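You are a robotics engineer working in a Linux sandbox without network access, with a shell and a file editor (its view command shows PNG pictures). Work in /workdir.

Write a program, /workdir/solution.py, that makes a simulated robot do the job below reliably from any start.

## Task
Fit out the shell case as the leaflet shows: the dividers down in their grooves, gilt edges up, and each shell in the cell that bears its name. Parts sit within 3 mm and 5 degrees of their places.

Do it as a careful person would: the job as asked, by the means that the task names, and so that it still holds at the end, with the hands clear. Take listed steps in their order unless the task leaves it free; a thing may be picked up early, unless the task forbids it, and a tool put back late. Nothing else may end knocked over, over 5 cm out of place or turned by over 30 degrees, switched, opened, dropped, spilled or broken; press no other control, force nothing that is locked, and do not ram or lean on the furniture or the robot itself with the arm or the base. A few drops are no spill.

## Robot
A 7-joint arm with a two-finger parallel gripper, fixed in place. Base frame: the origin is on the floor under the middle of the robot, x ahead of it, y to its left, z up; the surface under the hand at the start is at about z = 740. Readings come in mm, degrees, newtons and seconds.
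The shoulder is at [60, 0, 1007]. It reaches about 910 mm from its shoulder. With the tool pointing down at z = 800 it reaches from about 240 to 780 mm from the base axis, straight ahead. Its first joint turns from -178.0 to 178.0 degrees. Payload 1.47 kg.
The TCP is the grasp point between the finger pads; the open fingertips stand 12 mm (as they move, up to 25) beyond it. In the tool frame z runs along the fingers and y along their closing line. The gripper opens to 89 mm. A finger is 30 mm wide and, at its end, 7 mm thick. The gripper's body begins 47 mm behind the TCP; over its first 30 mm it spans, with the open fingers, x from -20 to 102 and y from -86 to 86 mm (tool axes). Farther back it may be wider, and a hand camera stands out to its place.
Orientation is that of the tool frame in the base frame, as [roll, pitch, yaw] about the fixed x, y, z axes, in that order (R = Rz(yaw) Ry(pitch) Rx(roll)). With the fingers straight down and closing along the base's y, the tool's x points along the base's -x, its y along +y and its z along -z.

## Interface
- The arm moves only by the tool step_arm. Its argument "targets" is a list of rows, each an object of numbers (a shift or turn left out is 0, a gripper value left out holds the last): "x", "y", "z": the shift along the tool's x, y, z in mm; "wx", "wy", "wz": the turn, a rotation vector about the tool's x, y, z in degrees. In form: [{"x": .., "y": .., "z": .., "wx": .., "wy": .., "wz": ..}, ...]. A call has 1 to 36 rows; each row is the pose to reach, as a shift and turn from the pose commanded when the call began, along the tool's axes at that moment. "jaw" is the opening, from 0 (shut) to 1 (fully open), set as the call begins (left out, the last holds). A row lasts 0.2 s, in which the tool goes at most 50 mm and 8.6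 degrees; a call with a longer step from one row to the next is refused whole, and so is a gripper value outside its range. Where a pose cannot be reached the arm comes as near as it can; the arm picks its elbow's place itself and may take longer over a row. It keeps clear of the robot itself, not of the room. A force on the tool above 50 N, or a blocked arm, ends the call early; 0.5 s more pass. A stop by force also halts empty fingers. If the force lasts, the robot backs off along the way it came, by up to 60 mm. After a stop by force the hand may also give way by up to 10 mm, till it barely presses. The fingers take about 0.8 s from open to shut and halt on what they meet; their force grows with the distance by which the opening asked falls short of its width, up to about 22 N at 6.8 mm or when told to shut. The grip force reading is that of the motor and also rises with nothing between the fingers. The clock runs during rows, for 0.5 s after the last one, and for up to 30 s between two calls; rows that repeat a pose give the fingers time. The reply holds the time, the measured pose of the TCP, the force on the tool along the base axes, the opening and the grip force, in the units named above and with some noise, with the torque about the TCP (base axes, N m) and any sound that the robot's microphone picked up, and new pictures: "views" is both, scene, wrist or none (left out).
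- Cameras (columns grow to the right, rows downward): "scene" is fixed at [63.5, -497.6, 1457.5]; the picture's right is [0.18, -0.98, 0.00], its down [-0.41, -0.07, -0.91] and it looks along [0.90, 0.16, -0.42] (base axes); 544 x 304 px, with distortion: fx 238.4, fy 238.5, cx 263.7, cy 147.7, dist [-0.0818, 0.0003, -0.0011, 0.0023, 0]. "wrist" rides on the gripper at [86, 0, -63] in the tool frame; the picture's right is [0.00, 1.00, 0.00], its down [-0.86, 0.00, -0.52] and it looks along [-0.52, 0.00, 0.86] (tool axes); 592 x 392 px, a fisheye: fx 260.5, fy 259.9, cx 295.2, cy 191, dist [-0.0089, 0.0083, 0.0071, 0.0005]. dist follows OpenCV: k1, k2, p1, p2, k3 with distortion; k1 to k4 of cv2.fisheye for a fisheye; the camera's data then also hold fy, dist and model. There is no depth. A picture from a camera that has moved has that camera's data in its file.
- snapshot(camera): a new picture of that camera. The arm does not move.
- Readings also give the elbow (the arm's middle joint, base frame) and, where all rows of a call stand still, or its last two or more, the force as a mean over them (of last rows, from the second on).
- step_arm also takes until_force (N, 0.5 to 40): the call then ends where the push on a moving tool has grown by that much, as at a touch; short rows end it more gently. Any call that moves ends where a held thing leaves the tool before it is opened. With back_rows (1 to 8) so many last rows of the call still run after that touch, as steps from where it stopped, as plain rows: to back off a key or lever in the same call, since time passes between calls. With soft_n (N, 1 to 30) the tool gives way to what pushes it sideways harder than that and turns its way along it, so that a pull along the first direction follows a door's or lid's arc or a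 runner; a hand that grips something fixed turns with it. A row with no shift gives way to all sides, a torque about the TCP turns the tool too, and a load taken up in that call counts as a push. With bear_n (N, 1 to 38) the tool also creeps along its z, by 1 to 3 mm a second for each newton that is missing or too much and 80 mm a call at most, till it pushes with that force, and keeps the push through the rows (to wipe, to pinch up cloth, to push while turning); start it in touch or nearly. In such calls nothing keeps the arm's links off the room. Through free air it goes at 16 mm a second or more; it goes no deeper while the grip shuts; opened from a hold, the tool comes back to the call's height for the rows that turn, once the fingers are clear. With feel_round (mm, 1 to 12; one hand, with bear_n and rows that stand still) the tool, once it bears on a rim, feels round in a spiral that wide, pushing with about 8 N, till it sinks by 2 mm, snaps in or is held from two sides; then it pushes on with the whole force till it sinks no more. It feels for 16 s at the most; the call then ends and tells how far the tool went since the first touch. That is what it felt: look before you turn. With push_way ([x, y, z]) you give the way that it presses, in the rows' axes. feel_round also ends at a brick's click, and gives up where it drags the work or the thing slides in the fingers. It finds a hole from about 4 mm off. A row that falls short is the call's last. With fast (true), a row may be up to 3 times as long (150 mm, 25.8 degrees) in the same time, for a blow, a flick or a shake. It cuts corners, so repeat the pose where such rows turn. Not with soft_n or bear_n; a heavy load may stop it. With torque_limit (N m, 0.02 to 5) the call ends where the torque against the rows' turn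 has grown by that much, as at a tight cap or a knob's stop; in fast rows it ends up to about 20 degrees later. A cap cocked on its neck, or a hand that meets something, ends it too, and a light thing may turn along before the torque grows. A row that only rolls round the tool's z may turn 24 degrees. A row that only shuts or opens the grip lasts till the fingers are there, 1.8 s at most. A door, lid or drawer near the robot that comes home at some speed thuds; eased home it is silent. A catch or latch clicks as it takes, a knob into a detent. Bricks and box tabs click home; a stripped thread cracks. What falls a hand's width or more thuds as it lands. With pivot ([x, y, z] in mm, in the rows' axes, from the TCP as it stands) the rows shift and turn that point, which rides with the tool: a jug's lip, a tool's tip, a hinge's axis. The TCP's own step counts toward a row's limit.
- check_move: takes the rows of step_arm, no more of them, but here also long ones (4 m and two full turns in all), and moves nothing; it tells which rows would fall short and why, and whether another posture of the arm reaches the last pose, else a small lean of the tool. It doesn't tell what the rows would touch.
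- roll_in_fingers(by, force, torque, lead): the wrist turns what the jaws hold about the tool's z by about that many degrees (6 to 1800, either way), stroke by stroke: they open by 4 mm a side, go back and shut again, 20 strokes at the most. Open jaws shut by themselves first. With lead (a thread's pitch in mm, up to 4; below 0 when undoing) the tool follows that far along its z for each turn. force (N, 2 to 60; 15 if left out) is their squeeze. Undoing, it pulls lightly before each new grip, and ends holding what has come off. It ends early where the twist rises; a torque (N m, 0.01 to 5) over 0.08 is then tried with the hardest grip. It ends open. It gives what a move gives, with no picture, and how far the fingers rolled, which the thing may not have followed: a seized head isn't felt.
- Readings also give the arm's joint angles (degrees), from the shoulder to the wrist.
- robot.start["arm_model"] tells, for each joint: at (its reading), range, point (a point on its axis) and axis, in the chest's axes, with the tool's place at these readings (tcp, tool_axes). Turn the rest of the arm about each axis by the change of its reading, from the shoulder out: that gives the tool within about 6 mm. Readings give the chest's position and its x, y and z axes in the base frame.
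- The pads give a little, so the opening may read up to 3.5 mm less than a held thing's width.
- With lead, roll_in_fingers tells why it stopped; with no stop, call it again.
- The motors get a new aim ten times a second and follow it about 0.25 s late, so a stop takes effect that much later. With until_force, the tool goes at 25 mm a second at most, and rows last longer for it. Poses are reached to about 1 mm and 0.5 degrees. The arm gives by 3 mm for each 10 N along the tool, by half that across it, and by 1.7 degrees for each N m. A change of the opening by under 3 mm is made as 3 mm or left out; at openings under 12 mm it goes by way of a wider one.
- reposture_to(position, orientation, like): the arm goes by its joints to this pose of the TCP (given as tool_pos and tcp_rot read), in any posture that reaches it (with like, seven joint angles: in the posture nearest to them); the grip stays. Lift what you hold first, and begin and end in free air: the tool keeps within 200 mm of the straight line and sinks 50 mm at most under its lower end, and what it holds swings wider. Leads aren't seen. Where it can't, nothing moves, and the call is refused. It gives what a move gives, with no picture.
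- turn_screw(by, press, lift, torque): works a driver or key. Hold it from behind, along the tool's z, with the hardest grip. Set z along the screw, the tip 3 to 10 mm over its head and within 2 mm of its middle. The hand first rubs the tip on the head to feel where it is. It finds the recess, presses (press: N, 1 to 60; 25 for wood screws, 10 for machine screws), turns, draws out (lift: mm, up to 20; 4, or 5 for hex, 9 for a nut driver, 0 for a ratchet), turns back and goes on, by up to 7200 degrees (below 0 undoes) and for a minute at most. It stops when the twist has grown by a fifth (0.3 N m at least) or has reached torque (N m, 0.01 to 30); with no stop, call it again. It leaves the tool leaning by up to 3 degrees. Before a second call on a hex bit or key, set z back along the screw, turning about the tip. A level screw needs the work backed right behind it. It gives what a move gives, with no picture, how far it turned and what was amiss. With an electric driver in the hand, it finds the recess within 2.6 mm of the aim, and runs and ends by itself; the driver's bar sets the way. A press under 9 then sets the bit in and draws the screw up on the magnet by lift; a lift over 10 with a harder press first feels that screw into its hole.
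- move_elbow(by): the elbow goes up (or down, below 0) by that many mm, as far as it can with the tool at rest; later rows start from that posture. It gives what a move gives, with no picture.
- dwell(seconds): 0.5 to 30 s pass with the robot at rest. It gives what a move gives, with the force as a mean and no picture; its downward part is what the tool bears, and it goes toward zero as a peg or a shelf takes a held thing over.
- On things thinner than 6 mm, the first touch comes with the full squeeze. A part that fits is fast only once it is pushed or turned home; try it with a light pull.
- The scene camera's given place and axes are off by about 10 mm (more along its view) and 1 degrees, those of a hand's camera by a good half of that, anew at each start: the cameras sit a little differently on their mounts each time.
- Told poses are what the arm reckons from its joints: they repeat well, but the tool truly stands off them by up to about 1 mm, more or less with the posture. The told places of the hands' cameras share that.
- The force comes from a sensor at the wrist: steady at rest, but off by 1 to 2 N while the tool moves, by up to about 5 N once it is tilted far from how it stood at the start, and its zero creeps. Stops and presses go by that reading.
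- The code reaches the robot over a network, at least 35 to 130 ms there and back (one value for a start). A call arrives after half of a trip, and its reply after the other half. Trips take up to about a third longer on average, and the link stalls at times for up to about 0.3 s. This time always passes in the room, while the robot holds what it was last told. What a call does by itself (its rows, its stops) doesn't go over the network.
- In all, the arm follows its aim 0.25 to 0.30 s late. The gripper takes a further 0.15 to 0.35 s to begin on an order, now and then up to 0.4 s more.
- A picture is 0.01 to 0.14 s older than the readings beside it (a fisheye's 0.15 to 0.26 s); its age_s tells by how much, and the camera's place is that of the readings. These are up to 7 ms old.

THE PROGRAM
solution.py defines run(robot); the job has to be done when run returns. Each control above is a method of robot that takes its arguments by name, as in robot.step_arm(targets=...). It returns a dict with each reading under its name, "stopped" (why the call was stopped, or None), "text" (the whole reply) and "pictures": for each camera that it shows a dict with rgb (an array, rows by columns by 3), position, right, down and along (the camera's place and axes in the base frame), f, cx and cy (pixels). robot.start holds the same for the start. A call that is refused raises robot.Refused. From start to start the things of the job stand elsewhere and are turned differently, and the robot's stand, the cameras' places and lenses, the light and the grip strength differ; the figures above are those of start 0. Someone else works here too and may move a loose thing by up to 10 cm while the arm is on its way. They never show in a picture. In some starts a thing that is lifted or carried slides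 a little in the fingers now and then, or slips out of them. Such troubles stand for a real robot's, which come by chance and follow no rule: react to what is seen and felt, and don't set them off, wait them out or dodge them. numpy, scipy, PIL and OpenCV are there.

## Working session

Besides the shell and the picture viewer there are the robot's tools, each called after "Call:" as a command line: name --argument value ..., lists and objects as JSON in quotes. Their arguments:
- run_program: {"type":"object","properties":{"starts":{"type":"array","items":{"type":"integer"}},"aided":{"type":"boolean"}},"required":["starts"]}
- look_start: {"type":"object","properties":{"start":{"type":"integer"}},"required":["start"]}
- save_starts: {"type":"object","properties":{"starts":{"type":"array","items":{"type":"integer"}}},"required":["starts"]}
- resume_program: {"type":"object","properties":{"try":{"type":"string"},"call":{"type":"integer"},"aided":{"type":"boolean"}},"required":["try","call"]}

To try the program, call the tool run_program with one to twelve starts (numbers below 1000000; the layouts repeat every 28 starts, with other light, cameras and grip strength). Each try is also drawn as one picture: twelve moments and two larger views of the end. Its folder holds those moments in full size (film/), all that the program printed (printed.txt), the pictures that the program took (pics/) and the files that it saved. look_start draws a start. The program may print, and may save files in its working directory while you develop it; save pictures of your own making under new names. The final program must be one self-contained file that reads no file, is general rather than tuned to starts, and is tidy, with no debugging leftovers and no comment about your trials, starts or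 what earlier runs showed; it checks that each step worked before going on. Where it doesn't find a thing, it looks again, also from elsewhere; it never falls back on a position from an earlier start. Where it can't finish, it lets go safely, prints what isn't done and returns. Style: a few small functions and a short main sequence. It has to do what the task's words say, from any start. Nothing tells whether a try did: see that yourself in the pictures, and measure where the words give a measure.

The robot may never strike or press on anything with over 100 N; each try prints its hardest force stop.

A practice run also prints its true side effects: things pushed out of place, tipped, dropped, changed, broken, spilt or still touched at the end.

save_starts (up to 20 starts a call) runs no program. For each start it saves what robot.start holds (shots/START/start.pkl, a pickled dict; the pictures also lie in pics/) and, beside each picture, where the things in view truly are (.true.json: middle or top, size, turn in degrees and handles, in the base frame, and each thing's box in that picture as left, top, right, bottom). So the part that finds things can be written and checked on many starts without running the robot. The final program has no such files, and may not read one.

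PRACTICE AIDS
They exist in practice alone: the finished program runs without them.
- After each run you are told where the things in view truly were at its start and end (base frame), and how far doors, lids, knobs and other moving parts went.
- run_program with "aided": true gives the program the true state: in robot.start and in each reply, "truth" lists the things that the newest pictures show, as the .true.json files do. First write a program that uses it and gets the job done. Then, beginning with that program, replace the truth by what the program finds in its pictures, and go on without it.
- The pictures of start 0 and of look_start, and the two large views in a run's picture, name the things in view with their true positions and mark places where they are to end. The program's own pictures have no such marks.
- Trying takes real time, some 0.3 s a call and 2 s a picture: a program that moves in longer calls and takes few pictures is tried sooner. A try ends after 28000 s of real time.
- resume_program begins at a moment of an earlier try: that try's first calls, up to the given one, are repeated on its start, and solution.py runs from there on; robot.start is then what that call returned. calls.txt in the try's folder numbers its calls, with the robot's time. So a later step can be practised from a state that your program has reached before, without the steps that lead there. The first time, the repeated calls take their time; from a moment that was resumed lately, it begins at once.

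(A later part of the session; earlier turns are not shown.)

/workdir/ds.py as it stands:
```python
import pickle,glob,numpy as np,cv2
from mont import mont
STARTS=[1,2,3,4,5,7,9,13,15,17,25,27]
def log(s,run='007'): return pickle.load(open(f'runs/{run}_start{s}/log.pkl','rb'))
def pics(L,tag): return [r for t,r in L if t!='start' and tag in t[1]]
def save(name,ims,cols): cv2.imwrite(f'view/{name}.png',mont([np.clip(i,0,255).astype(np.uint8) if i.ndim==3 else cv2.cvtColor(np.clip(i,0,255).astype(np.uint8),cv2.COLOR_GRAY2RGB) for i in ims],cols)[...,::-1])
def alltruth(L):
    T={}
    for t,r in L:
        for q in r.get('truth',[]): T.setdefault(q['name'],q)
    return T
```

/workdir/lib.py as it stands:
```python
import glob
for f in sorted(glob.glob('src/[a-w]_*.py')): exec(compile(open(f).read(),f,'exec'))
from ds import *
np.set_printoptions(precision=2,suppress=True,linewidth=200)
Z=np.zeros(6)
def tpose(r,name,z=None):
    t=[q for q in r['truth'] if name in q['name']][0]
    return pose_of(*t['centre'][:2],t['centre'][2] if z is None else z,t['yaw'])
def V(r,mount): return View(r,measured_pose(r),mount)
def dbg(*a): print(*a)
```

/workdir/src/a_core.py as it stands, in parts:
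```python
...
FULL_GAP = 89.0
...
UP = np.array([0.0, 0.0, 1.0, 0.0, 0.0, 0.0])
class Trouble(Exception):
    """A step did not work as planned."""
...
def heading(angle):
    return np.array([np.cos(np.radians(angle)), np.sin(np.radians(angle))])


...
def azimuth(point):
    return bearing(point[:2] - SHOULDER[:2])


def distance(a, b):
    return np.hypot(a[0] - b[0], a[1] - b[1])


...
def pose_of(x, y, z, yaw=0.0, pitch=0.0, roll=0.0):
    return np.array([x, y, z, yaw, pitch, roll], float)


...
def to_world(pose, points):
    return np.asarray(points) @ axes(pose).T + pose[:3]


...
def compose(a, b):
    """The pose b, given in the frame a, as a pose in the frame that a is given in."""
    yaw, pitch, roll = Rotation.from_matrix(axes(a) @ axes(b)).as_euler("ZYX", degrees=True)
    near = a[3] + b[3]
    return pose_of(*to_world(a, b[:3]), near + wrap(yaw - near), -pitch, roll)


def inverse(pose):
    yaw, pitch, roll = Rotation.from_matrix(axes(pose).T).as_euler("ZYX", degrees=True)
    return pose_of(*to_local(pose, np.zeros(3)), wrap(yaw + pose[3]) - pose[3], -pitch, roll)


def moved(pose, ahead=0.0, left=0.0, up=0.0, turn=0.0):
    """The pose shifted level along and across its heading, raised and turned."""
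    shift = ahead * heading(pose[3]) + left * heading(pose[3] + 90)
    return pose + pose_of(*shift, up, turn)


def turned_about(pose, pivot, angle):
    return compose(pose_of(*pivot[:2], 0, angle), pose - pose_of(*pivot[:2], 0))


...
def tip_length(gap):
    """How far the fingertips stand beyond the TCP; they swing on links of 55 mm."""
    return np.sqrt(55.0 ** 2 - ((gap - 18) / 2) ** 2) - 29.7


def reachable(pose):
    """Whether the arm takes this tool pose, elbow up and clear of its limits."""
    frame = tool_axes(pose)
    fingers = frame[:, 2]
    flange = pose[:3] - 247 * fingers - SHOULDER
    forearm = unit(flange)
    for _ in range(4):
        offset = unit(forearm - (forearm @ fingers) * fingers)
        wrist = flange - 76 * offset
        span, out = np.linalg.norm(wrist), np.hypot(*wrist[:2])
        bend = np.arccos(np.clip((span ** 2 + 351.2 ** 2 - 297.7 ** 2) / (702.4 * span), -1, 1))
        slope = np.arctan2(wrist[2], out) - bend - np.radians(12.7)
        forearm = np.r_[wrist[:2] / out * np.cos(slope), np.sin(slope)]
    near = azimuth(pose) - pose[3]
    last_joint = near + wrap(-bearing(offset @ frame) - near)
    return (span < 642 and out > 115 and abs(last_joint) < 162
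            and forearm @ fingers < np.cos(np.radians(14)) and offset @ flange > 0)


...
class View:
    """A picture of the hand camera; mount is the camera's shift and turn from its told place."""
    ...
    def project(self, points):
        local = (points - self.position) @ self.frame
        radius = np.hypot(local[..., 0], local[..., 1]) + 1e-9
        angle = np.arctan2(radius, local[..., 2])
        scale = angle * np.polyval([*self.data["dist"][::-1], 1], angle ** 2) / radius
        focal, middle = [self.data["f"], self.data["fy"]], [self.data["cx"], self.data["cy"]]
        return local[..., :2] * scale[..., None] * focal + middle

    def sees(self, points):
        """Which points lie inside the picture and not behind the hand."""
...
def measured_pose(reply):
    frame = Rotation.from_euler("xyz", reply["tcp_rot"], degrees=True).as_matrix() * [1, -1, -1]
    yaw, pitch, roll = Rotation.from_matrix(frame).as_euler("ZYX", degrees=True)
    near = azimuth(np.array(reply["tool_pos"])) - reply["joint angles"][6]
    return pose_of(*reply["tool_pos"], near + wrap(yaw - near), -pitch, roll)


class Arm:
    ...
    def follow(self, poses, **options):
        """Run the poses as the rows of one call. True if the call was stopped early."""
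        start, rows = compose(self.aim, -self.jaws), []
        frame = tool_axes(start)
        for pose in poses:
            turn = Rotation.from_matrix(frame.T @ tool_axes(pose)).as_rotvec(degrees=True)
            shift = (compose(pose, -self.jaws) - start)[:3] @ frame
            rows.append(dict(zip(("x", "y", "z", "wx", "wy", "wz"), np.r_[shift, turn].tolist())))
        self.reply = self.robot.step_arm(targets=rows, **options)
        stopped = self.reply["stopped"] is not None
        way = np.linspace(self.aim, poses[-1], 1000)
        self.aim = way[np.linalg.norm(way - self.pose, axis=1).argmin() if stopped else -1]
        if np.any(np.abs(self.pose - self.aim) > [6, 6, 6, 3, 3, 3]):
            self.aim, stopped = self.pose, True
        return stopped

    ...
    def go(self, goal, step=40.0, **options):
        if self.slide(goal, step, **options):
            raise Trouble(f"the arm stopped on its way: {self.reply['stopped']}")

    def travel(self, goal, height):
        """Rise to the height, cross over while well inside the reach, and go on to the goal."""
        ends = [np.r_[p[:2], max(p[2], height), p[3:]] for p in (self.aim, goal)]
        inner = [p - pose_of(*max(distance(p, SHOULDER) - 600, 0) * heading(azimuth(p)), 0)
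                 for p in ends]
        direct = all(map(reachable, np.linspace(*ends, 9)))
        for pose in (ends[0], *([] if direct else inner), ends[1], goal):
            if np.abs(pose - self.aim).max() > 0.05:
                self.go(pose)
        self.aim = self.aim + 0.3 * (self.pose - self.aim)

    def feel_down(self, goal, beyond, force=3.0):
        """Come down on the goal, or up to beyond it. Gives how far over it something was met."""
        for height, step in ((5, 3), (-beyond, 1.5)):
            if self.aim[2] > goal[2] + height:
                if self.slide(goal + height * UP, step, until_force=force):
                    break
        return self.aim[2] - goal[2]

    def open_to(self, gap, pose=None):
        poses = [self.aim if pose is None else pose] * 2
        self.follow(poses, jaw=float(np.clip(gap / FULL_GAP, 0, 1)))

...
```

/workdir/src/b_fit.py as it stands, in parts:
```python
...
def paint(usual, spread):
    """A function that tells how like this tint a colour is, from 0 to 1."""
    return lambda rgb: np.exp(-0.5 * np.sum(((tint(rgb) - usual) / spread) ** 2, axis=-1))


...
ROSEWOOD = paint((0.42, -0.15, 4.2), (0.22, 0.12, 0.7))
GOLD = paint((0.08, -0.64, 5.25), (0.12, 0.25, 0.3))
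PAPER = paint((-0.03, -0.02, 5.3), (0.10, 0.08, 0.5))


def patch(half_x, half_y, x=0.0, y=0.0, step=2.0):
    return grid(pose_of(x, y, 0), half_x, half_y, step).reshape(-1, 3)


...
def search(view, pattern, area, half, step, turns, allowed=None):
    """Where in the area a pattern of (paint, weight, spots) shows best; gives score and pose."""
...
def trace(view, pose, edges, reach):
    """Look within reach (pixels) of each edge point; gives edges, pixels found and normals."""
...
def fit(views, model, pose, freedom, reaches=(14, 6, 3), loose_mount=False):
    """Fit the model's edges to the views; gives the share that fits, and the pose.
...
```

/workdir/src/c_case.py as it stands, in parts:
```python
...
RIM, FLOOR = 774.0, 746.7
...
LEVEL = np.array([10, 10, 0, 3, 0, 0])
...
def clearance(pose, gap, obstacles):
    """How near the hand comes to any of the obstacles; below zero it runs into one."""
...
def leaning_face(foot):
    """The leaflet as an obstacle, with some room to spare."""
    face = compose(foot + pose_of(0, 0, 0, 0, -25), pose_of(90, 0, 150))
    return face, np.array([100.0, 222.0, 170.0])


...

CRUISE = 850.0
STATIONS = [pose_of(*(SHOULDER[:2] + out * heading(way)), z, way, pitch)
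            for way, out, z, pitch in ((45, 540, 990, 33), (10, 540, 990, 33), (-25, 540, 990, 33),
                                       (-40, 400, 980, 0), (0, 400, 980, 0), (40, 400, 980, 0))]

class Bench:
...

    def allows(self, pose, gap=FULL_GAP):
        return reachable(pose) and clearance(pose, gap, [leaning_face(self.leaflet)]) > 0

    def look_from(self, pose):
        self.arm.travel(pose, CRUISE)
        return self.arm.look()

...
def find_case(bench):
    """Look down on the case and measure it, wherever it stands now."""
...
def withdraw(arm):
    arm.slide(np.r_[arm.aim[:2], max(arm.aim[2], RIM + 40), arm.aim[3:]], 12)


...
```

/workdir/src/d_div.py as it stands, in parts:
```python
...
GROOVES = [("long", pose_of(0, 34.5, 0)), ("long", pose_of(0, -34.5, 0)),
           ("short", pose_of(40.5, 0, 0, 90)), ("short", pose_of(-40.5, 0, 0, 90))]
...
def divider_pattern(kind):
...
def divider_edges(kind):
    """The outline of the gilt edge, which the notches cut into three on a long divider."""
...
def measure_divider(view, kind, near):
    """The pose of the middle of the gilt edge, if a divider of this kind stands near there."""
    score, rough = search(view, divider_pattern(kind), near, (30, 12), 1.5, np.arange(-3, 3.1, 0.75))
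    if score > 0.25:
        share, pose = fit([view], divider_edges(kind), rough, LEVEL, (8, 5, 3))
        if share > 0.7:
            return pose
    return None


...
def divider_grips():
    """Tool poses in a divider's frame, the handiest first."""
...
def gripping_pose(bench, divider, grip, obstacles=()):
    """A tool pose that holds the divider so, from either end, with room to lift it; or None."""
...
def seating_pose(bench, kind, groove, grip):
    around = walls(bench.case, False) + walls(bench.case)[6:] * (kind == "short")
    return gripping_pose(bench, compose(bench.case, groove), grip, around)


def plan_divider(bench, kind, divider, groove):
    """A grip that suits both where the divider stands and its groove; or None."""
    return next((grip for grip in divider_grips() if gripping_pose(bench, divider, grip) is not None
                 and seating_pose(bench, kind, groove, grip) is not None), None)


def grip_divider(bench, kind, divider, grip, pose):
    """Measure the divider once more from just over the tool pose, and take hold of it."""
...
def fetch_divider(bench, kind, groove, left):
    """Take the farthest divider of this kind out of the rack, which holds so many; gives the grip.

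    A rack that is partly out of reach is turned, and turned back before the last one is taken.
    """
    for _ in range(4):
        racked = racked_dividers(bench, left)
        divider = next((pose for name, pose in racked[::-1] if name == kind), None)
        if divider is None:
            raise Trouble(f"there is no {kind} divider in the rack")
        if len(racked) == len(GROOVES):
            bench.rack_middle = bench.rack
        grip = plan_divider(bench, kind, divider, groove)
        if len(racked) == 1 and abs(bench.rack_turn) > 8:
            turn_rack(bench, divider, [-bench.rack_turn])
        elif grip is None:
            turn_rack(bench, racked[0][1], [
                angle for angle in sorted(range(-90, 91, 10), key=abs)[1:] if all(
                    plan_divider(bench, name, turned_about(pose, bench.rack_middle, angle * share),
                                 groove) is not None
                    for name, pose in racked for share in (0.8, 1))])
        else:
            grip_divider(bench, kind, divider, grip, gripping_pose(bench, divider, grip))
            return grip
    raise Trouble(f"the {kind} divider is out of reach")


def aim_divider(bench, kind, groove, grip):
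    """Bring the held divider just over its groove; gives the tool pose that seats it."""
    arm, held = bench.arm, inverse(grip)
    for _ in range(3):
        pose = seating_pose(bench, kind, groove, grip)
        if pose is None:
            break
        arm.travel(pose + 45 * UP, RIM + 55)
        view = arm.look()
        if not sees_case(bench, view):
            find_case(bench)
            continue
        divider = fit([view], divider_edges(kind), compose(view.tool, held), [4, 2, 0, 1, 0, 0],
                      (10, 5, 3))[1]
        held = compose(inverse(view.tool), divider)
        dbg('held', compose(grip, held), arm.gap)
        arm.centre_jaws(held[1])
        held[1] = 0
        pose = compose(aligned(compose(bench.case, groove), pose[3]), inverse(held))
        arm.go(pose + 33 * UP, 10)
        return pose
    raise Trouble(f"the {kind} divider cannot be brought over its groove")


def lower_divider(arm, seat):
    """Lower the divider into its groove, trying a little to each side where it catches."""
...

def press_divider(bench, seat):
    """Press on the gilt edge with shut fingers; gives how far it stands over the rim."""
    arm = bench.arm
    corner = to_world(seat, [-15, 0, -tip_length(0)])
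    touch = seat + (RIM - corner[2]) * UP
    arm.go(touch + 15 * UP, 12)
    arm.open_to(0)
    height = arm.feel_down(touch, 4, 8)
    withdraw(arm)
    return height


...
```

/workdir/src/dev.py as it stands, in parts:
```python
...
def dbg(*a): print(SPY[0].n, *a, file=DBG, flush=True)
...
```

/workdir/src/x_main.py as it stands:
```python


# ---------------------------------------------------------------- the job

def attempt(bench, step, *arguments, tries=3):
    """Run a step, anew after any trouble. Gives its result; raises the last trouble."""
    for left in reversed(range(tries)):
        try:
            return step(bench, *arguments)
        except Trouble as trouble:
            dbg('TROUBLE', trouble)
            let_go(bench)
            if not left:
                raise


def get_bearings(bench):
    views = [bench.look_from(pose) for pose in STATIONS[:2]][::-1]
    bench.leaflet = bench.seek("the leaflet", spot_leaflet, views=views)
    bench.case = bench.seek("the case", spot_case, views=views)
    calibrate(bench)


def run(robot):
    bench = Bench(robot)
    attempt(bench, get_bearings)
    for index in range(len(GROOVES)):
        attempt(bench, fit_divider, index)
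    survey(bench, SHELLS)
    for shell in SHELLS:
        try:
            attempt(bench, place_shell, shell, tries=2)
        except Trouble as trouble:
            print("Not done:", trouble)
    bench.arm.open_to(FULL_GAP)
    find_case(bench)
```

```bash
cd /workdir && cat >> lib.py <<'EOF'
def RL(run,s):
    L=log(s,run); return {t[0]:(t[1],r) for t,r in L if t!='start'}
def VV(r): return View(r,compose(measured_pose(r),r['jaws']),r['mount'])
def draw(v,pts,col=(255,0,0),im=None,k=2):
    if im is None: im=cv2.resize(np.clip(v.rgb,0,255).astype(np.uint8),None,fx=k,fy=k,interpolation=cv2.INTER_CUBIC)
    for p in v.project(np.array(pts)): cv2.circle(im,(int(round((p[0]+.5)*k-.5)),int(round((p[1]+.5)*k-.5))),1,col,-1)
    return im
EOF
cat > t2.py <<'EOF'
from lib import *
A=RL('012',7); B=RL('012',5)
print([(k,v[0][-3:]) for k,v in A.items() if 28<k<40],[k for k in B if k>40])
save('a',[VV(A[35][1]).rgb,VV(B[90][1]).rgb,VV(B[45][1]).rgb,VV(B[76][1]).rgb],2)
EOF
python3 t2.py
```

```text
[(29, ['seek', 'look_from', 'look']), (31, ['look_down', 'look_from', 'look']), (35, ['grip_divider', 'look_from', 'look']), (39, ['look_down', 'look_from', 'look'])] [45, 59, 61, 63, 67, 76, 90, 93, 95, 97, 99, 101, 103, 106, 108, 110, 112, 114, 116]
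```

View /workdir/view/a.png

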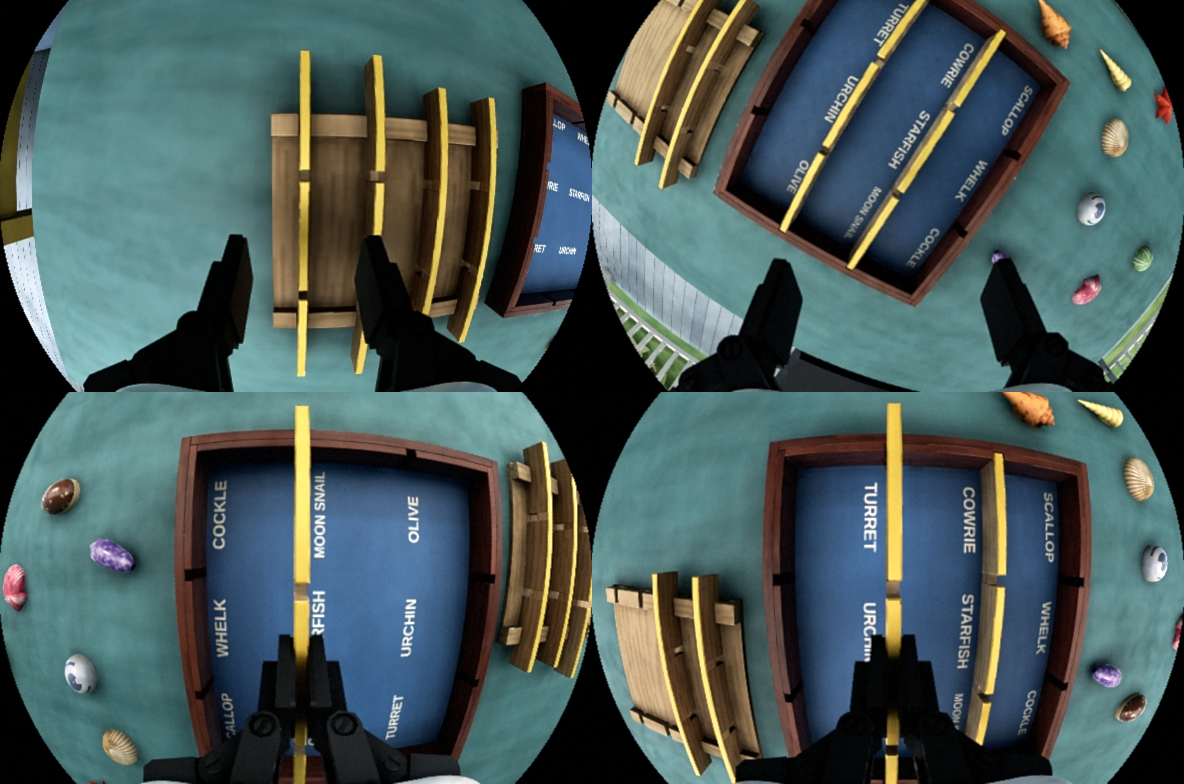

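```bash
cd /workdir && cat > t2.py <<'EOF'
from lib import *
A=RL('012',7); B=RL('012',5)
def show(v,kind,near,held=False):
    score, rough = search(v, divider_pattern(kind), near, (30, 12), 1.5, np.arange(-3, 3.1, 0.75))
    share,pose=fit([v], divider_edges(kind), rough, LEVEL, (8, 5, 3))
    print(score,rough,share,pose, v.mount)
    e=divider_edges(kind)(0); f,px,n=trace(v,pose,e,3)
    m=np.sum((v.project(to_world(pose,f[:,0]))-px)*n,axis=1)
    X=np.abs(f[:,2,0])>.5
    print(' x-edges',[(round(a[0,0]),round(b,1)) for a,b in zip(f[X],m[X])],'inview',v.sees(to_world(pose,e[np.abs(e[:,2,0])>.5][:,0])).sum())
    print(' y',m[~X].round(1)[::4])
    for fr in ([10,10,5,3,0,0],[10,10,5,3,2,0]):
        print(fit([v], divider_edges(kind), rough, fr, (8, 5, 3)))
    return draw(v,to_world(pose,e[:,0]),k=3)
a=show(VV(A[35][1]),'long',pose_of(553,331,RIM,8))
b=show(VV(B[90][1]),'long',pose_of(495,306.5,RIM,0))
b=show(VV(B[90][1]),'long',pose_of(495,237.5,RIM,0))
for n in (45,76):
    v=VV(B[n][1]); c=show(v,'long',compose(v.tool,inverse(divider_grips()[0])))
save('a',[a[100:,700:1200],b[:1076,600:1300][:,:500],c[:1076,700:1200]],3)
EOF
python3 t2.py
```

```text
0.5156827 [554.28 332.69 774.     8.75   0.     0.  ] 1.0 [553.56 331.81 774.     8.1   -0.     0.  ] [-3.45 -1.22  0.79 -0.1  -0.58 -0.45]
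 x-edges [(-44, np.float64(0.2)), (-44, np.float64(0.1)), (-44, np.float64(0.2)), (-37, np.float64(-0.2)), (-37, np.float64(-0.1)), (-37, np.float64(0.0)), (37, np.float64(0.0)), (37, np.float64(0.0)), (37, np.float64(-0.0)), (44, np.float64(-0.1)), (44, np.float64(-0.1)), (44, np.float64(0.1)), (122, np.float64(-0.4)), (122, np.float64(-0.4)), (122, np.float64(-0.4))] inview 15
 y [ 0.2  0.2  0.2  0.4  0.   0.3 -0.5 -0.6 -0.6 -0.6 -0.2 -0.4 -0.3 -0.4 -0.1 -0.   0.  -0.   0.1 -0.1  0.  -0.2  0.4  0.1]
(np.float64(1.0), array([553.49, 331.79, 773.61,   8.1 ,  -0.  ,   0.  ]))
(np.float64(1.0), array([553.53, 331.8 , 773.66,   8.09,  -0.12,   0.  ]))
0.61846876 [496.5 303.5 774.    0.    0.    0. ] 1.0 [495.56 304.89 774.     0.48  -0.     0.  ] [-3.99 -6.34 -3.79 -0.03  0.7  -0.45]
 x-edges [(-122, np.float64(-0.1)), (-122, np.float64(-0.2)), (-122, np.float64(-0.2)), (-44, np.float64(0.4)), (-44, np.float64(0.4)), (-44, np.float64(0.5)), (-37, np.float64(0.1)), (-37, np.float64(0.0)), (-37, np.float64(0.2)), (37, np.float64(-0.2)), (37, np.float64(-0.1)), (37, np.float64(0.0)), (44, np.float64(0.1)), (44, np.float64(0.2)), (44, np.float64(0.5))] inview 15
 y [ 0.3 -0.2  0.3  0.4  0.5  0.7  0.4  0.1  0.3  0.3  0.5  0.4  0.1  0.4  0.4  0.   0.1  0.1  0.4  0.1  0.2 -0.1  0.5 -0.1  0.2  0.4]
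(np.float64(1.0), array([495.54, 304.92, 773.76,   0.48,  -0.  ,   0.  ]))
(np.float64(1.0), array([495.55, 304.93, 773.72,   0.48,  -0.04,   0.  ]))
0.83076245 [496.5 236.  774.    0.    0.    0. ] 1.0 [496.13 236.68 774.     0.7   -0.     0.  ] [-3.99 -6.34 -3.79 -0.03  0.7  -0.45]
 x-edges [(-122, np.float64(-0.2)), (-122, np.float64(-0.3)), (-122, np.float64(-0.2)), (-44, np.float64(0.3)), (-44, np.float64(0.2)), (-44, np.float64(0.2)), (-37, np.float64(0.4)), (-37, np.float64(0.5)), (-37, np.float64(0.4)), (37, np.float64(0.1)), (37, np.float64(0.0)), (37, np.float64(-0.0)), (44, np.float64(0.3)), (44, np.float64(-0.1)), (44, np.float64(-0.3)), (122, np.float64(-0.2)), (122, np.float64(-0.1)), (122, np.float64(-0.2))] inview 18
 y [ 0.   0.4  0.3  0.   0.2  0.1  0.3  0.4  0.2  0.3  0.3  0.1  0.1  0.4  0.1  0.3  0.1  0.2  0.3  0.1  0.   0.3  0.4  0.1  0.3 -0.1  0.1  0.4]
(np.float64(1.0), array([496.14, 236.65, 773.87,   0.7 ,  -0.  ,   0.  ]))
(np.float64(1.0), array([496.12, 236.65, 773.88,   0.71,   0.04,   0.  ]))
0.36896056 [499.09 233.08 818.93 180.54   0.     0.  ] 0.6666666666666666 [498.8  235.43 818.93 180.81  -0.     0.  ] [-3.99 -6.34 -3.79 -0.03  0.7  -0.45]
 x-edges [(37, np.float64(0.1)), (37, np.float64(0.1)), (37, np.float64(0.1)), (44, np.float64(-0.1)), (44, np.float64(0.0)), (44, np.float64(-0.1)), (122, np.float64(-1.2)), (122, np.float64(-1.2)), (122, np.float64(-1.2))] inview 9
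 y [0.  0.2 0.3 0.1 0.6 0.  0.3 0.2 0.1 0.2 0.3]
(np.float64(1.0), array([498.91, 235.46, 818.15, 180.81,  -0.  ,   0.  ]))
(np.float64(1.0), array([498.58, 235.33, 821.48, 180.73,  -1.78,   0.  ]))
0.2915457 [497.06 303.8  819.43   1.88   0.     0.  ] 1.0 [496.17 303.82 819.43   0.83  -0.     0.  ] [-3.99 -6.34 -3.79 -0.03  0.7  -0.45]
 x-edges [(37, np.float64(-0.0)), (37, np.float64(-0.0)), (37, np.float64(-0.1)), (44, np.float64(-0.2)), (44, np.float64(-0.3)), (44, np.float64(-0.3)), (122, np.float64(-0.5)), (122, np.float64(-0.5)), (122, np.float64(-0.6))] inview 9
 y [-0.   0.5  0.2 -0.   0.2  0.4 -0.3  0.2  0.   0.1  0.2]
(np.float64(1.0), array([496.16, 303.81, 819.08,   0.83,  -0.  ,   0.  ]))
(np.float64(1.0), array([496.39, 303.93, 821.62,   0.76,  -1.35,   0.  ]))
```

View /workdir/view/a.png

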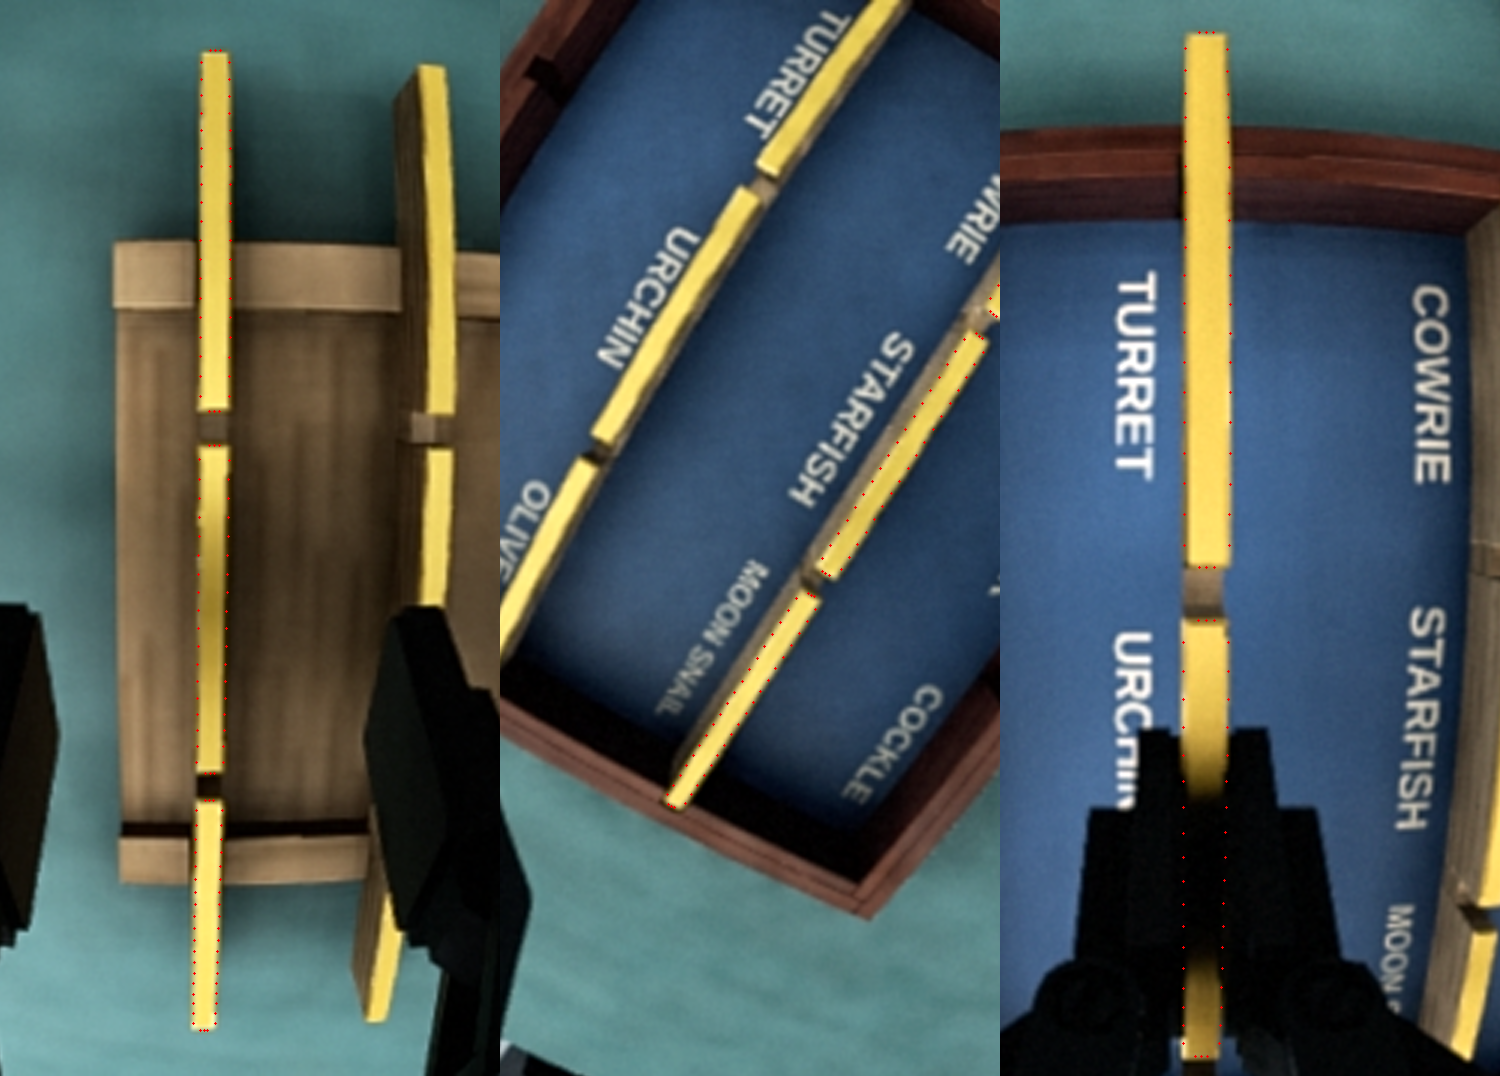

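```bash
cd /workdir && cat > t2.py <<'EOF'
from lib import *
A=RL('012',7); B=RL('012',5)
rng=np.random.default_rng(0)
def test(v,kind,true):
    bad=[]
    for i in range(30):
        near=moved(true,rng.uniform(-2,2),rng.uniform(-2,2),0,rng.uniform(-.5,.5)+180*(i%2))
        score, rough = search(v, divider_pattern(kind), near, (30, 12), 1.5, np.arange(-3, 3.1, 0.75))
        share,pose=fit([v], divider_edges(kind), rough, LEVEL, (8, 5, 3))
        bad.append((round(float(score),2),round(compose(inverse(true),rough)[0],1),round(float(share),2)))
    print([tuple(map(float,b)) for b in bad if b[2]<.9], np.round([b[1] for b in bad]))
test(VV(A[35][1]),'long',pose_of(553.5,331.8,RIM,8.1))
test(VV(B[90][1]),'long',pose_of(495.5,304.9,RIM,0.5))
test(VV(B[90][1]),'long',pose_of(496.1,236.7,RIM,0.7))
EOF
python3 t2.py
```

```text
[(0.52, 30.5, 0.0), (0.51, 30.2, 0.0), (0.51, 29.9, 0.0), (0.51, 29.2, 0.0), (0.51, 30.4, 0.0), (0.51, 29.3, 0.0), (0.52, 29.4, 0.0), (0.53, 30.0, 0.0), (0.52, 29.4, 0.0), (0.52, 29.3, 0.0), (0.52, 29.8, 0.0), (0.51, 29.7, 0.0), (0.51, 30.3, 0.0), (0.51, 29.7, 0.0), (0.52, 30.2, 0.0)] [30. -0.  0. 30. 30.  2. 29.  0. 30.  0. 29. 29. 30. 29.  0.  0. -0.  0. 29. -0.  1.  0.  0.  1. 30. 30. 30. -0. 30. 30.]
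[(0.62, -21.0, 0.0), (0.62, -24.2, 0.0), (0.62, -21.3, 0.0), (0.64, -23.9, 0.0), (0.62, -21.3, 0.0), (0.63, -22.9, 0.0), (0.63, -26.0, 0.0), (0.63, -24.2, 0.0), (0.64, -24.6, 0.0), (0.64, -23.7, 0.0), (0.63, -23.9, 0.0), (0.64, -23.3, 0.0), (0.63, -24.3, 0.0), (0.63, -22.8, 0.0), (0.62, -20.7, 0.0), (0.62, -23.6, 0.0), (0.64, -22.7, 0.0), (0.63, -24.4, 0.0), (0.64, -25.2, 0.0), (0.62, -25.5, 0.0), (0.63, -20.3, 0.0), (0.62, -21.0, 0.0), (0.64, -23.5, 0.0), (0.63, -24.0, 0.0), (0.64, -23.7, 0.0)] [  0. -21.   2. -24. -21. -24. -21. -23. -26. -24. -25. -24. -24. -23. -24. -23. -21. -24.   1. -23. -24.   1. -25.   3. -26. -20. -21. -24. -24. -24.]
[] [-0.  1. -0.  0. -1.  0.  0.  0.  0. -0.  0.  1. -2.  1. -0.  0. -1. -2. -0.  1.  0. -0. -1. -2.  0. -2. -1. -1. -0. -0.]
```

```bash
cd /workdir && python3 - <<'EOF'
import re
s=open('src/a_core.py').read()
i=s.index("    def travel(self, goal, height):"); j=s.index("    def feel_down")
s=s[:i]+s[j:]
s=s.replace("        return self.aim[2] - goal[2]\n","        return self.pose[2] - goal[2]\n")
s=s.replace('''def reachable(pose):
    """Whether the arm takes this tool pose, elbow up and clear of its limits."""''','''def reachable(pose, spare=0.0):
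    """Whether the arm takes this tool pose, elbow up and clear of its limits, with some to spare."""''')
s=s.replace('''    return (span < 642 and out > 115 and abs(last_joint) < 162
            and forearm @ fingers < np.cos(np.radians(14)) and offset @ flange > 0)''','''    return (span < 642 - spare and out > 115 + spare and abs(last_joint) < 162
            and forearm @ fingers < np.cos(np.radians(14 + spare)) and offset @ flange > 0)''')
s=s.replace("way = np.linspace(self.aim, poses[-1], 1000)","way = np.concatenate([np.linspace(*row, 50) for row in zip([self.aim, *poses], poses)])")
s=s.replace('''    def open_to(self, gap, pose=None):''','''    def open_to(self, gap, pose=None):''')
open('src/a_core.py','w').write(s)

s=open('src/b_fit.py').read()
s=s.replace("GOLD = paint((0.08, -0.64, 5.25), (0.12, 0.25, 0.3))\n","")
s=s.replace('''

def patch(half_x''','''

def gold(rgb):
    return np.clip((np.minimum(rgb[..., 0], rgb[..., 1]) - rgb[..., 2] - 40) / 50, 0, 1)


def patch(half_x''')
open('src/b_fit.py','w').write(s)

s=open('src/c_case.py').read()
s=s.replace('''    def allows(self, pose, gap=FULL_GAP):
        return reachable(pose) and clearance(pose, gap, [leaning_face(self.leaflet)]) > 0

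    def look_from(self, pose):
        self.arm.travel(pose, CRUISE)
''','''    def allows(self, pose, gap=FULL_GAP, spare=0.0):
        return reachable(pose, spare) and (
            self.leaflet is None or clearance(pose, gap, [leaning_face(self.leaflet)]) > 0)

    def route(self, start, goal):
        """Poses by way of which the tool crosses over: straight, swerving, or leaning less."""
        steps = np.linspace(0, 1, 6)[1:, None]
        for spare, (out, upright), part in itertools.product((8, 0), SWERVES, (0.25, 0)):
            vias = [start + t * (goal - start) for t in (part, 1 - part)]
            vias = [via + pose_of(*out * heading(azimuth(via)), 2 * upright * via[4], 0,
                                  -upright * via[4]) for via in vias]
            legs = [(start, vias[0], 0), (*vias, spare), (goal, vias[1], 0)]
            if all(self.allows(pose, self.arm.gap, margin)
                   for a, b, margin in legs for pose in a + steps * (b - a)):
                return vias if out or upright else []
        return []

    def travel(self, goal, height):
        """Rise to the height, cross over, and go on to the goal."""
        arm = self.arm
        ends = [np.r_[p[:2], max(p[2], height), p[3:]] for p in (arm.aim, goal)]
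        for pose in (ends[0], *self.route(*ends), ends[1], goal):
            if np.abs(pose - arm.aim).max() > 0.05:
                arm.go(pose)
        arm.aim = arm.aim + 0.3 * (arm.pose - arm.aim)

    def look_from(self, pose):
        self.travel(pose, CRUISE)
''')
s=s.replace('''CRUISE = 850.0
''','''CRUISE = 850.0
SWERVES = sorted(itertools.product((0, 30, -30, 60, -60, -100, -150), (0, 0.5, 1)),
                 key=lambda swerve: abs(swerve[0]) + 140 * swerve[1])
''')
s=s.replace("arm.travel(","bench.travel(")
open('src/c_case.py','w').write(s)

s=open('src/d_div.py').read()
s=s.replace("GOLD","gold").replace("arm.travel(","bench.travel(")
s=s.replace('''    if score > 0.25:
        share, pose = fit([view], divider_edges(kind), rough, LEVEL, (8, 5, 3))
''','''    for start in (rough, near) * int(score > 0.25):
        share, pose = fit([view], divider_edges(kind), start, LEVEL, (8, 5, 3))
''')
i=s.index("def press_divider")
s=s[:i]+'''def pressed_home(bench, kind, groove):
    """Press on the gilt edge with shut fingers. True if it is level with the rim."""
    arm = bench.arm
    seats = (seating_pose(bench, kind, groove, grip) for grip in divider_grips())
    seat = next((seat for seat in seats if seat is not None), None)
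    if seat is None:
        raise Trouble(f"the {kind} divider is out of reach in the case")
    touch = seat + (RIM - to_world(seat, [-15, 0, -tip_length(0)])[2]) * UP
    arm.open_to(0)
    bench.travel(touch + 15 * UP, CRUISE)
    height = arm.feel_down(touch, 5, 8)
    withdraw(arm)
    dbg('pressed', round(height, 1))
    return abs(height) < 2


def fit_divider(bench, index):
    """Set a divider into its groove, until it is seen and felt to be down in it."""
    kind, groove = GROOVES[index]
    arm = bench.arm
    for _ in range(4):
        arm.open_to(FULL_GAP)
        divider = measure_divider(find_case(bench), kind, compose(bench.case, groove))
        if divider is None:
            grip = fetch_divider(bench, kind, groove, len(GROOVES) - index)
        elif distance(divider, compose(bench.case, groove)) < 2.5 and pressed_home(bench, kind, groove):
            dbg('seated', compose(inverse(compose(bench.case, groove)), divider))
            return
        else:
            grip = plan_divider(bench, kind, divider, groove)
            grip_divider(bench, kind, divider, grip, gripping_pose(bench, divider, grip))
        arm.go(arm.aim + 15 * UP, 5)
        arm.go(arm.aim + 35 * UP, 15)
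        lower_divider(arm, aim_divider(bench, kind, groove, grip))
        arm.open_to(14)
        withdraw(arm)
    raise Trouble(f"the {kind} divider is not down in its groove")
'''
s=s.replace('''                    plan_divider(bench, name, turned_about(pose, bench.rack_middle, angle * share),
                                 groove) is not None
                    for name, pose in racked for share in (0.8, 1))])''','''                    plan_divider(bench, name, turned_about(pose, bench.rack_middle, angle * share),
                                 groove) is not None
                    for name, pose in racked for share in (0.65, 1))])''')
open('src/d_div.py','w').write(s)
s=open('src/f_shellmove.py').read()
s=s.replace("arm.travel(","bench.travel(")
open('src/f_shellmove.py','w').write(s)
EOF
python3 t2.py; ./build.sh src/x_main.py
```

```text
[] [ 1. -0.  0.  0. -0.  0.  1. -0.  0.  0.  1. -2. -0. -2.  0.  0. -0.  0.  1. -0. -0.  0.  0. -0. -0. -0.  0. -0. -0.  0.]
[(0.71, -21.0, 0.0), (0.71, -21.2, 0.0), (0.71, -20.8, 0.0), (0.71, -21.4, 0.0), (0.71, -20.8, 0.0), (0.71, -21.8, 0.0), (0.71, -21.3, 0.0), (0.71, -20.6, 0.0), (0.71, -21.4, 0.0), (0.71, -21.2, 0.0), (0.71, -20.4, 0.0), (0.71, -23.7, 0.0), (0.71, -21.3, 0.0), (0.71, -20.3, 0.0), (0.71, -20.5, 0.0), (0.71, -22.2, 0.0)] [  0. -21.   0. -21.  -0. -21.  -0. -21.  -0.  -0.  -1. -21.   0. -22.  -0. -21.   0. -21. -21. -21.  -0. -20. -24. -21.  -0. -20.   0. -20.   0. -22.]
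[] [-0.  1. -0.  0.  0.  0.  0.  0.  0. -0.  0. -1. -0. -0. -0.  0. -1. -0. -0. -0.  0. -0.  1. -0.  0. -0. -1. -1. -1. -0.]
```

Call:
run_program --starts '[1,5,4,7]'

```text
start 1: the program ran to its end; ended at 1598 s after 970 calls; force stops 0; side effects: none; picture: runs/013_start1/film.png
truly, at the start (base frame, mm): shell case middle [568.0, 157.0, 757.0], turned 173.0 degrees; long divider middle [578.0, 493.0, 760.0], turned 4.0 degrees; long divider middle [582.0, 445.0, 760.0], turned 4.0 degrees; short divider middle [586.0, 397.0, 760.0], turned 4.0 degrees; short divider middle [589.0, 349.0, 760.0], turned 4.0 degrees; small scallop shell middle [540.0, -251.0, 747.0], turned -96.0 degrees; small whelk shell middle [715.0, -43.0, 753.0], turned 41.0 degrees; small cockle shell middle [380.0, -157.0, 750.0], turned -125.0 degrees; small cowrie shell middle [316.0, -18.0, 750.0], turned 74.0 degrees; small red starfish middle [756.0, 55.0, 747.0], turned 7.0 degrees; small moon snail shell middle [637.0, -19.0, 750.0], turned 155.0 degrees; small turret shell middle [642.0, -120.0, 749.0], turned 61.0 degrees; small urchin shell middle [319.0, 72.0, 751.0], turned 147.0 degrees; small olive shell middle [444.0, -80.0, 750.0], turned -148.0 degrees
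truly, at the end (base frame, mm): shell case middle [568.0, 157.0, 757.0], turned 173.0 degrees; long divider middle [564.0, 123.0, 760.0], turned -7.0 degrees; long divider middle [573.0, 192.0, 760.0], turned -7.0 degrees; short divider middle [528.0, 162.0, 760.0], turned 83.0 degrees; short divider middle [609.0, 152.0, 760.0], turned 83.0 degrees; small scallop shell middle [541.0, -251.0, 747.0], turned -95.0 degrees; small whelk shell middle [560.0, 92.0, 759.0], turned 172.0 degrees; small cockle shell middle [481.0, 103.0, 756.0], turned 172.0 degrees; small cowrie shell middle [649.0, 148.0, 756.0], turned 172.0 degrees; small red starfish middle [569.0, 159.0, 753.0], turned -179.0 degrees; small moon snail shell middle [489.0, 175.0, 756.0], turned 173.0 degrees; small turret shell middle [642.0, -120.0, 749.0], turned 62.0 degrees; small urchin shell middle [319.0, 72.0, 751.0], turned 147.0 degrees; small olive shell middle [498.0, 240.0, 756.0], turned 173.0 degrees; divider block middle [584.0, 421.0, 747.0], turned 4.0 degrees; shell case leaflet middle [906.0, 158.0, 873.0], turned -87.0 degrees
Not done: the cell of the scallop is out of reach
Not done: the cowrie is not to be seen
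Not done: the starfish does not stay in its place
Not done: the moon snail is not to be seen
Not done: the turret does not go into its cell
Not done: the arm stopped on its way: None

start 5: the program ran to its end; ended at 1156 s after 740 calls; force stops 0; side effects: none; picture: runs/013_start5/film.png
truly, at the start (base frame, mm): shell case middle [495.0, 272.0, 757.0], turned -180.0 degrees; long divider middle [440.0, 593.0, 760.0], turned -3.0 degrees; long divider middle [437.0, 545.0, 760.0], turned -3.0 degrees; short divider middle [435.0, 498.0, 760.0], turned -3.0 degrees; short divider middle [432.0, 450.0, 760.0], turned -3.0 degrees; small scallop shell middle [470.0, -87.0, 747.0], turned -52.0 degrees; small whelk shell middle [678.0, 197.0, 753.0], turned -118.0 degrees; small cockle shell middle [643.0, 48.0, 750.0], turned 84.0 degrees; small cowrie shell middle [383.0, 10.0, 750.0], turned -73.0 degrees; small red starfish middle [750.0, -18.0, 747.0], turned 170.0 degrees; small moon snail shell middle [555.0, 23.0, 750.0], turned 80.0 degrees; small turret shell middle [703.0, 98.0, 749.0], turned 86.0 degrees; small urchin shell middle [566.0, -166.0, 751.0], turned 41.0 degrees; small olive shell middle [441.0, 87.0, 750.0], turned -111.0 degrees; divider block middle [436.0, 522.0, 747.0], turned -3.0 degrees; shell case leaflet middle [888.0, 267.0, 873.0], turned -90.0 degrees
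truly, at the end (base frame, mm): shell case middle [495.0, 272.0, 757.0], turned -180.0 degrees; long divider middle [495.0, 238.0, 760.0], turned -180.0 degrees; long divider middle [495.0, 307.0, 760.0], turned 0.0 degrees; short divider middle [454.0, 272.0, 760.0], turned 90.0 degrees; short divider middle [535.0, 273.0, 760.0], turned 90.0 degrees; small scallop shell middle [577.0, 208.0, 753.0], turned -178.0 degrees; small whelk shell middle [678.0, 196.0, 753.0], turned -118.0 degrees; small cockle shell middle [414.0, 205.0, 756.0], turned -180.0 degrees; small cowrie shell middle [383.0, 10.0, 750.0], turned -73.0 degrees; small red starfish middle [495.0, 278.0, 753.0], turned -161.0 degrees; small moon snail shell middle [413.0, 275.0, 756.0], turned -180.0 degrees; small turret shell middle [578.0, 347.0, 755.0], turned 171.0 degrees; small urchin shell middle [494.0, 344.0, 757.0], turned -180.0 degrees; small olive shell middle [414.0, 345.0, 756.0], turned -180.0 degrees; divider block middle [436.0, 520.0, 747.0], turned -3.0 degrees; shell case leaflet middle [888.0, 267.0, 873.0], turned -90.0 degrees
Not done: the cell of the whelk is out of reach
Not done: the arm stopped on its way: None
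Not done: the starfish does not stay in its place
Not done: the fingers came down on something by the turret

start 4: the program ran to its end; ended at 1907 s after 1246 calls; force stops 0; side effects: none; picture: runs/013_start4/film.png
truly, at the start (base frame, mm): shell case middle [596.0, 304.0, 757.0], turned -92.0 degrees; long divider middle [602.0, 646.0, 760.0], turned -32.0 degrees; long divider middle [577.0, 605.0, 760.0], turned -32.0 degrees; short divider middle [552.0, 564.0, 760.0], turned -32.0 degrees; short divider middle [527.0, 523.0, 760.0], turned -32.0 degrees; small scallop shell middle [349.0, -36.0, 747.0], turned 134.0 degrees; small whelk shell middle [540.0, 136.0, 753.0], turned 171.0 degrees; small cockle shell middle [761.0, 15.0, 750.0], turned -138.0 degrees; small cowrie shell middle [364.0, 79.0, 750.0], turned -135.0 degrees; small red starfish middle [718.0, 116.0, 747.0], turned -45.0 degrees; small moon snail shell middle [496.0, 72.0, 750.0], turned -105.0 degrees; small turret shell middle [679.0, -57.0, 749.0], turned 173.0 degrees; small urchin shell middle [580.0, 65.0, 751.0], turned 79.0 degrees; small olive shell middle [428.0, 213.0, 750.0], turned 91.0 degrees
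truly, at the end (base frame, mm): shell case middle [592.0, 303.0, 757.0], turned -91.0 degrees; long divider middle [626.0, 302.0, 760.0], turned 89.0 degrees; long divider middle [557.0, 303.0, 760.0], turned 89.0 degrees; short divider middle [591.0, 262.0, 760.0], turned -1.0 degrees; short divider middle [592.0, 344.0, 760.0], turned -1.0 degrees; small scallop shell middle [596.0, 326.0, 760.0], turned -8.0 degrees; small whelk shell middle [657.0, 301.0, 759.0], turned -89.0 degrees; small cockle shell middle [656.0, 221.0, 756.0], turned -94.0 degrees; small cowrie shell middle [592.0, 383.0, 756.0], turned -92.0 degrees; small red starfish middle [740.0, 142.0, 747.0], turned -8.0 degrees; small moon snail shell middle [495.0, 72.0, 750.0], turned -105.0 degrees; small turret shell middle [519.0, 385.0, 755.0], turned -92.0 degrees; small urchin shell middle [519.0, 304.0, 757.0], turned -91.0 degrees; small olive shell middle [517.0, 221.0, 756.0], turned -89.0 degrees; divider block middle [567.0, 578.0, 747.0], turned -30.0 degrees; shell case leaflet middle [892.0, 308.0, 873.0], turned -91.0 degrees
Not done: the cell of the scallop is out of reach
Not done: the cockle does not stay in its place
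Not done: the fingers did not get the starfish
Not done: the cell of the moon snail is out of reach
Not done: the turret is not to be seen

start 7: the program crashed; ended at 209 s after 154 calls; force stops 0; side effects: none; picture: runs/013_start7/film.png
truly, at the start (base frame, mm): shell case middle [605.0, 0.0, 757.0], turned -90.0 degrees; long divider middle [553.0, 331.0, 760.0], turned 8.0 degrees; long divider middle [560.0, 283.0, 760.0], turned 8.0 degrees; short divider middle [567.0, 236.0, 760.0], turned 8.0 degrees; short divider middle [574.0, 188.0, 760.0], turned 8.0 degrees; small scallop shell middle [830.0, -319.0, 747.0], turned -6.0 degrees; small whelk shell middle [630.0, -299.0, 753.0], turned 5.0 degrees; small cockle shell middle [795.0, -186.0, 750.0], turned 119.0 degrees; small cowrie shell middle [399.0, -282.0, 750.0], turned -137.0 degrees; small red starfish middle [679.0, -204.0, 747.0], turned 78.0 degrees; small moon snail shell middle [759.0, -388.0, 750.0], turned -11.0 degrees; small turret shell middle [425.0, -83.0, 749.0], turned -41.0 degrees; small urchin shell middle [562.0, -360.0, 751.0], turned -156.0 degrees; small olive shell middle [772.0, -87.0, 750.0], turned -34.0 degrees
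truly, at the end (base frame, mm): shell case middle [605.0, 0.0, 757.0], turned -90.0 degrees; long divider middle [639.0, 0.0, 760.0], turned -90.0 degrees; long divider middle [561.0, 183.0, 777.0], turned -25.0 degrees; short divider middle [567.0, 236.0, 760.0], turned 8.0 degrees; short divider middle [574.0, 189.0, 760.0], turned 8.0 degrees; small scallop shell middle [830.0, -319.0, 747.0], turned -6.0 degrees; small whelk shell middle [630.0, -299.0, 753.0], turned 5.0 degrees; small cockle shell middle [795.0, -186.0, 750.0], turned 119.0 degrees; small cowrie shell middle [399.0, -282.0, 750.0], turned -137.0 degrees; small red starfish middle [679.0, -204.0, 747.0], turned 78.0 degrees; small moon snail shell middle [759.0, -388.0, 750.0], turned -11.0 degrees; small turret shell middle [425.0, -83.0, 749.0], turned -41.0 degrees; small urchin shell middle [562.0, -360.0, 751.0], turned -156.0 degrees; small olive shell middle [772.0, -87.0, 750.0], turned -34.0 degrees; divider block middle [563.0, 260.0, 747.0], turned 8.0 degrees
Traceback (most recent call last):
  File "solution.py", line 1276, in run
    _run(Spy(robot))
    ~~~~^^^^^^^^^^^^
  File "solution.py", line 1238, in run
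    attempt(bench, fit_divider, index)
    ~~~~~~~^^^^^^^^^^^^^^^^^^^^^^^^^^^
  File "solution.py", line 1219, in attempt
    return step(bench, *arguments)
  File "solution.py", line 834, in fit_divider
    grip = fetch_divider(bench, kind, groove, len(GROOVES) - index)
  File "solution.py", line 752, in fetch_divider
    raise Trouble(f"there is no {kind} divider in the rack")
<run_path>.Trouble: there is no long divider in the rack
```

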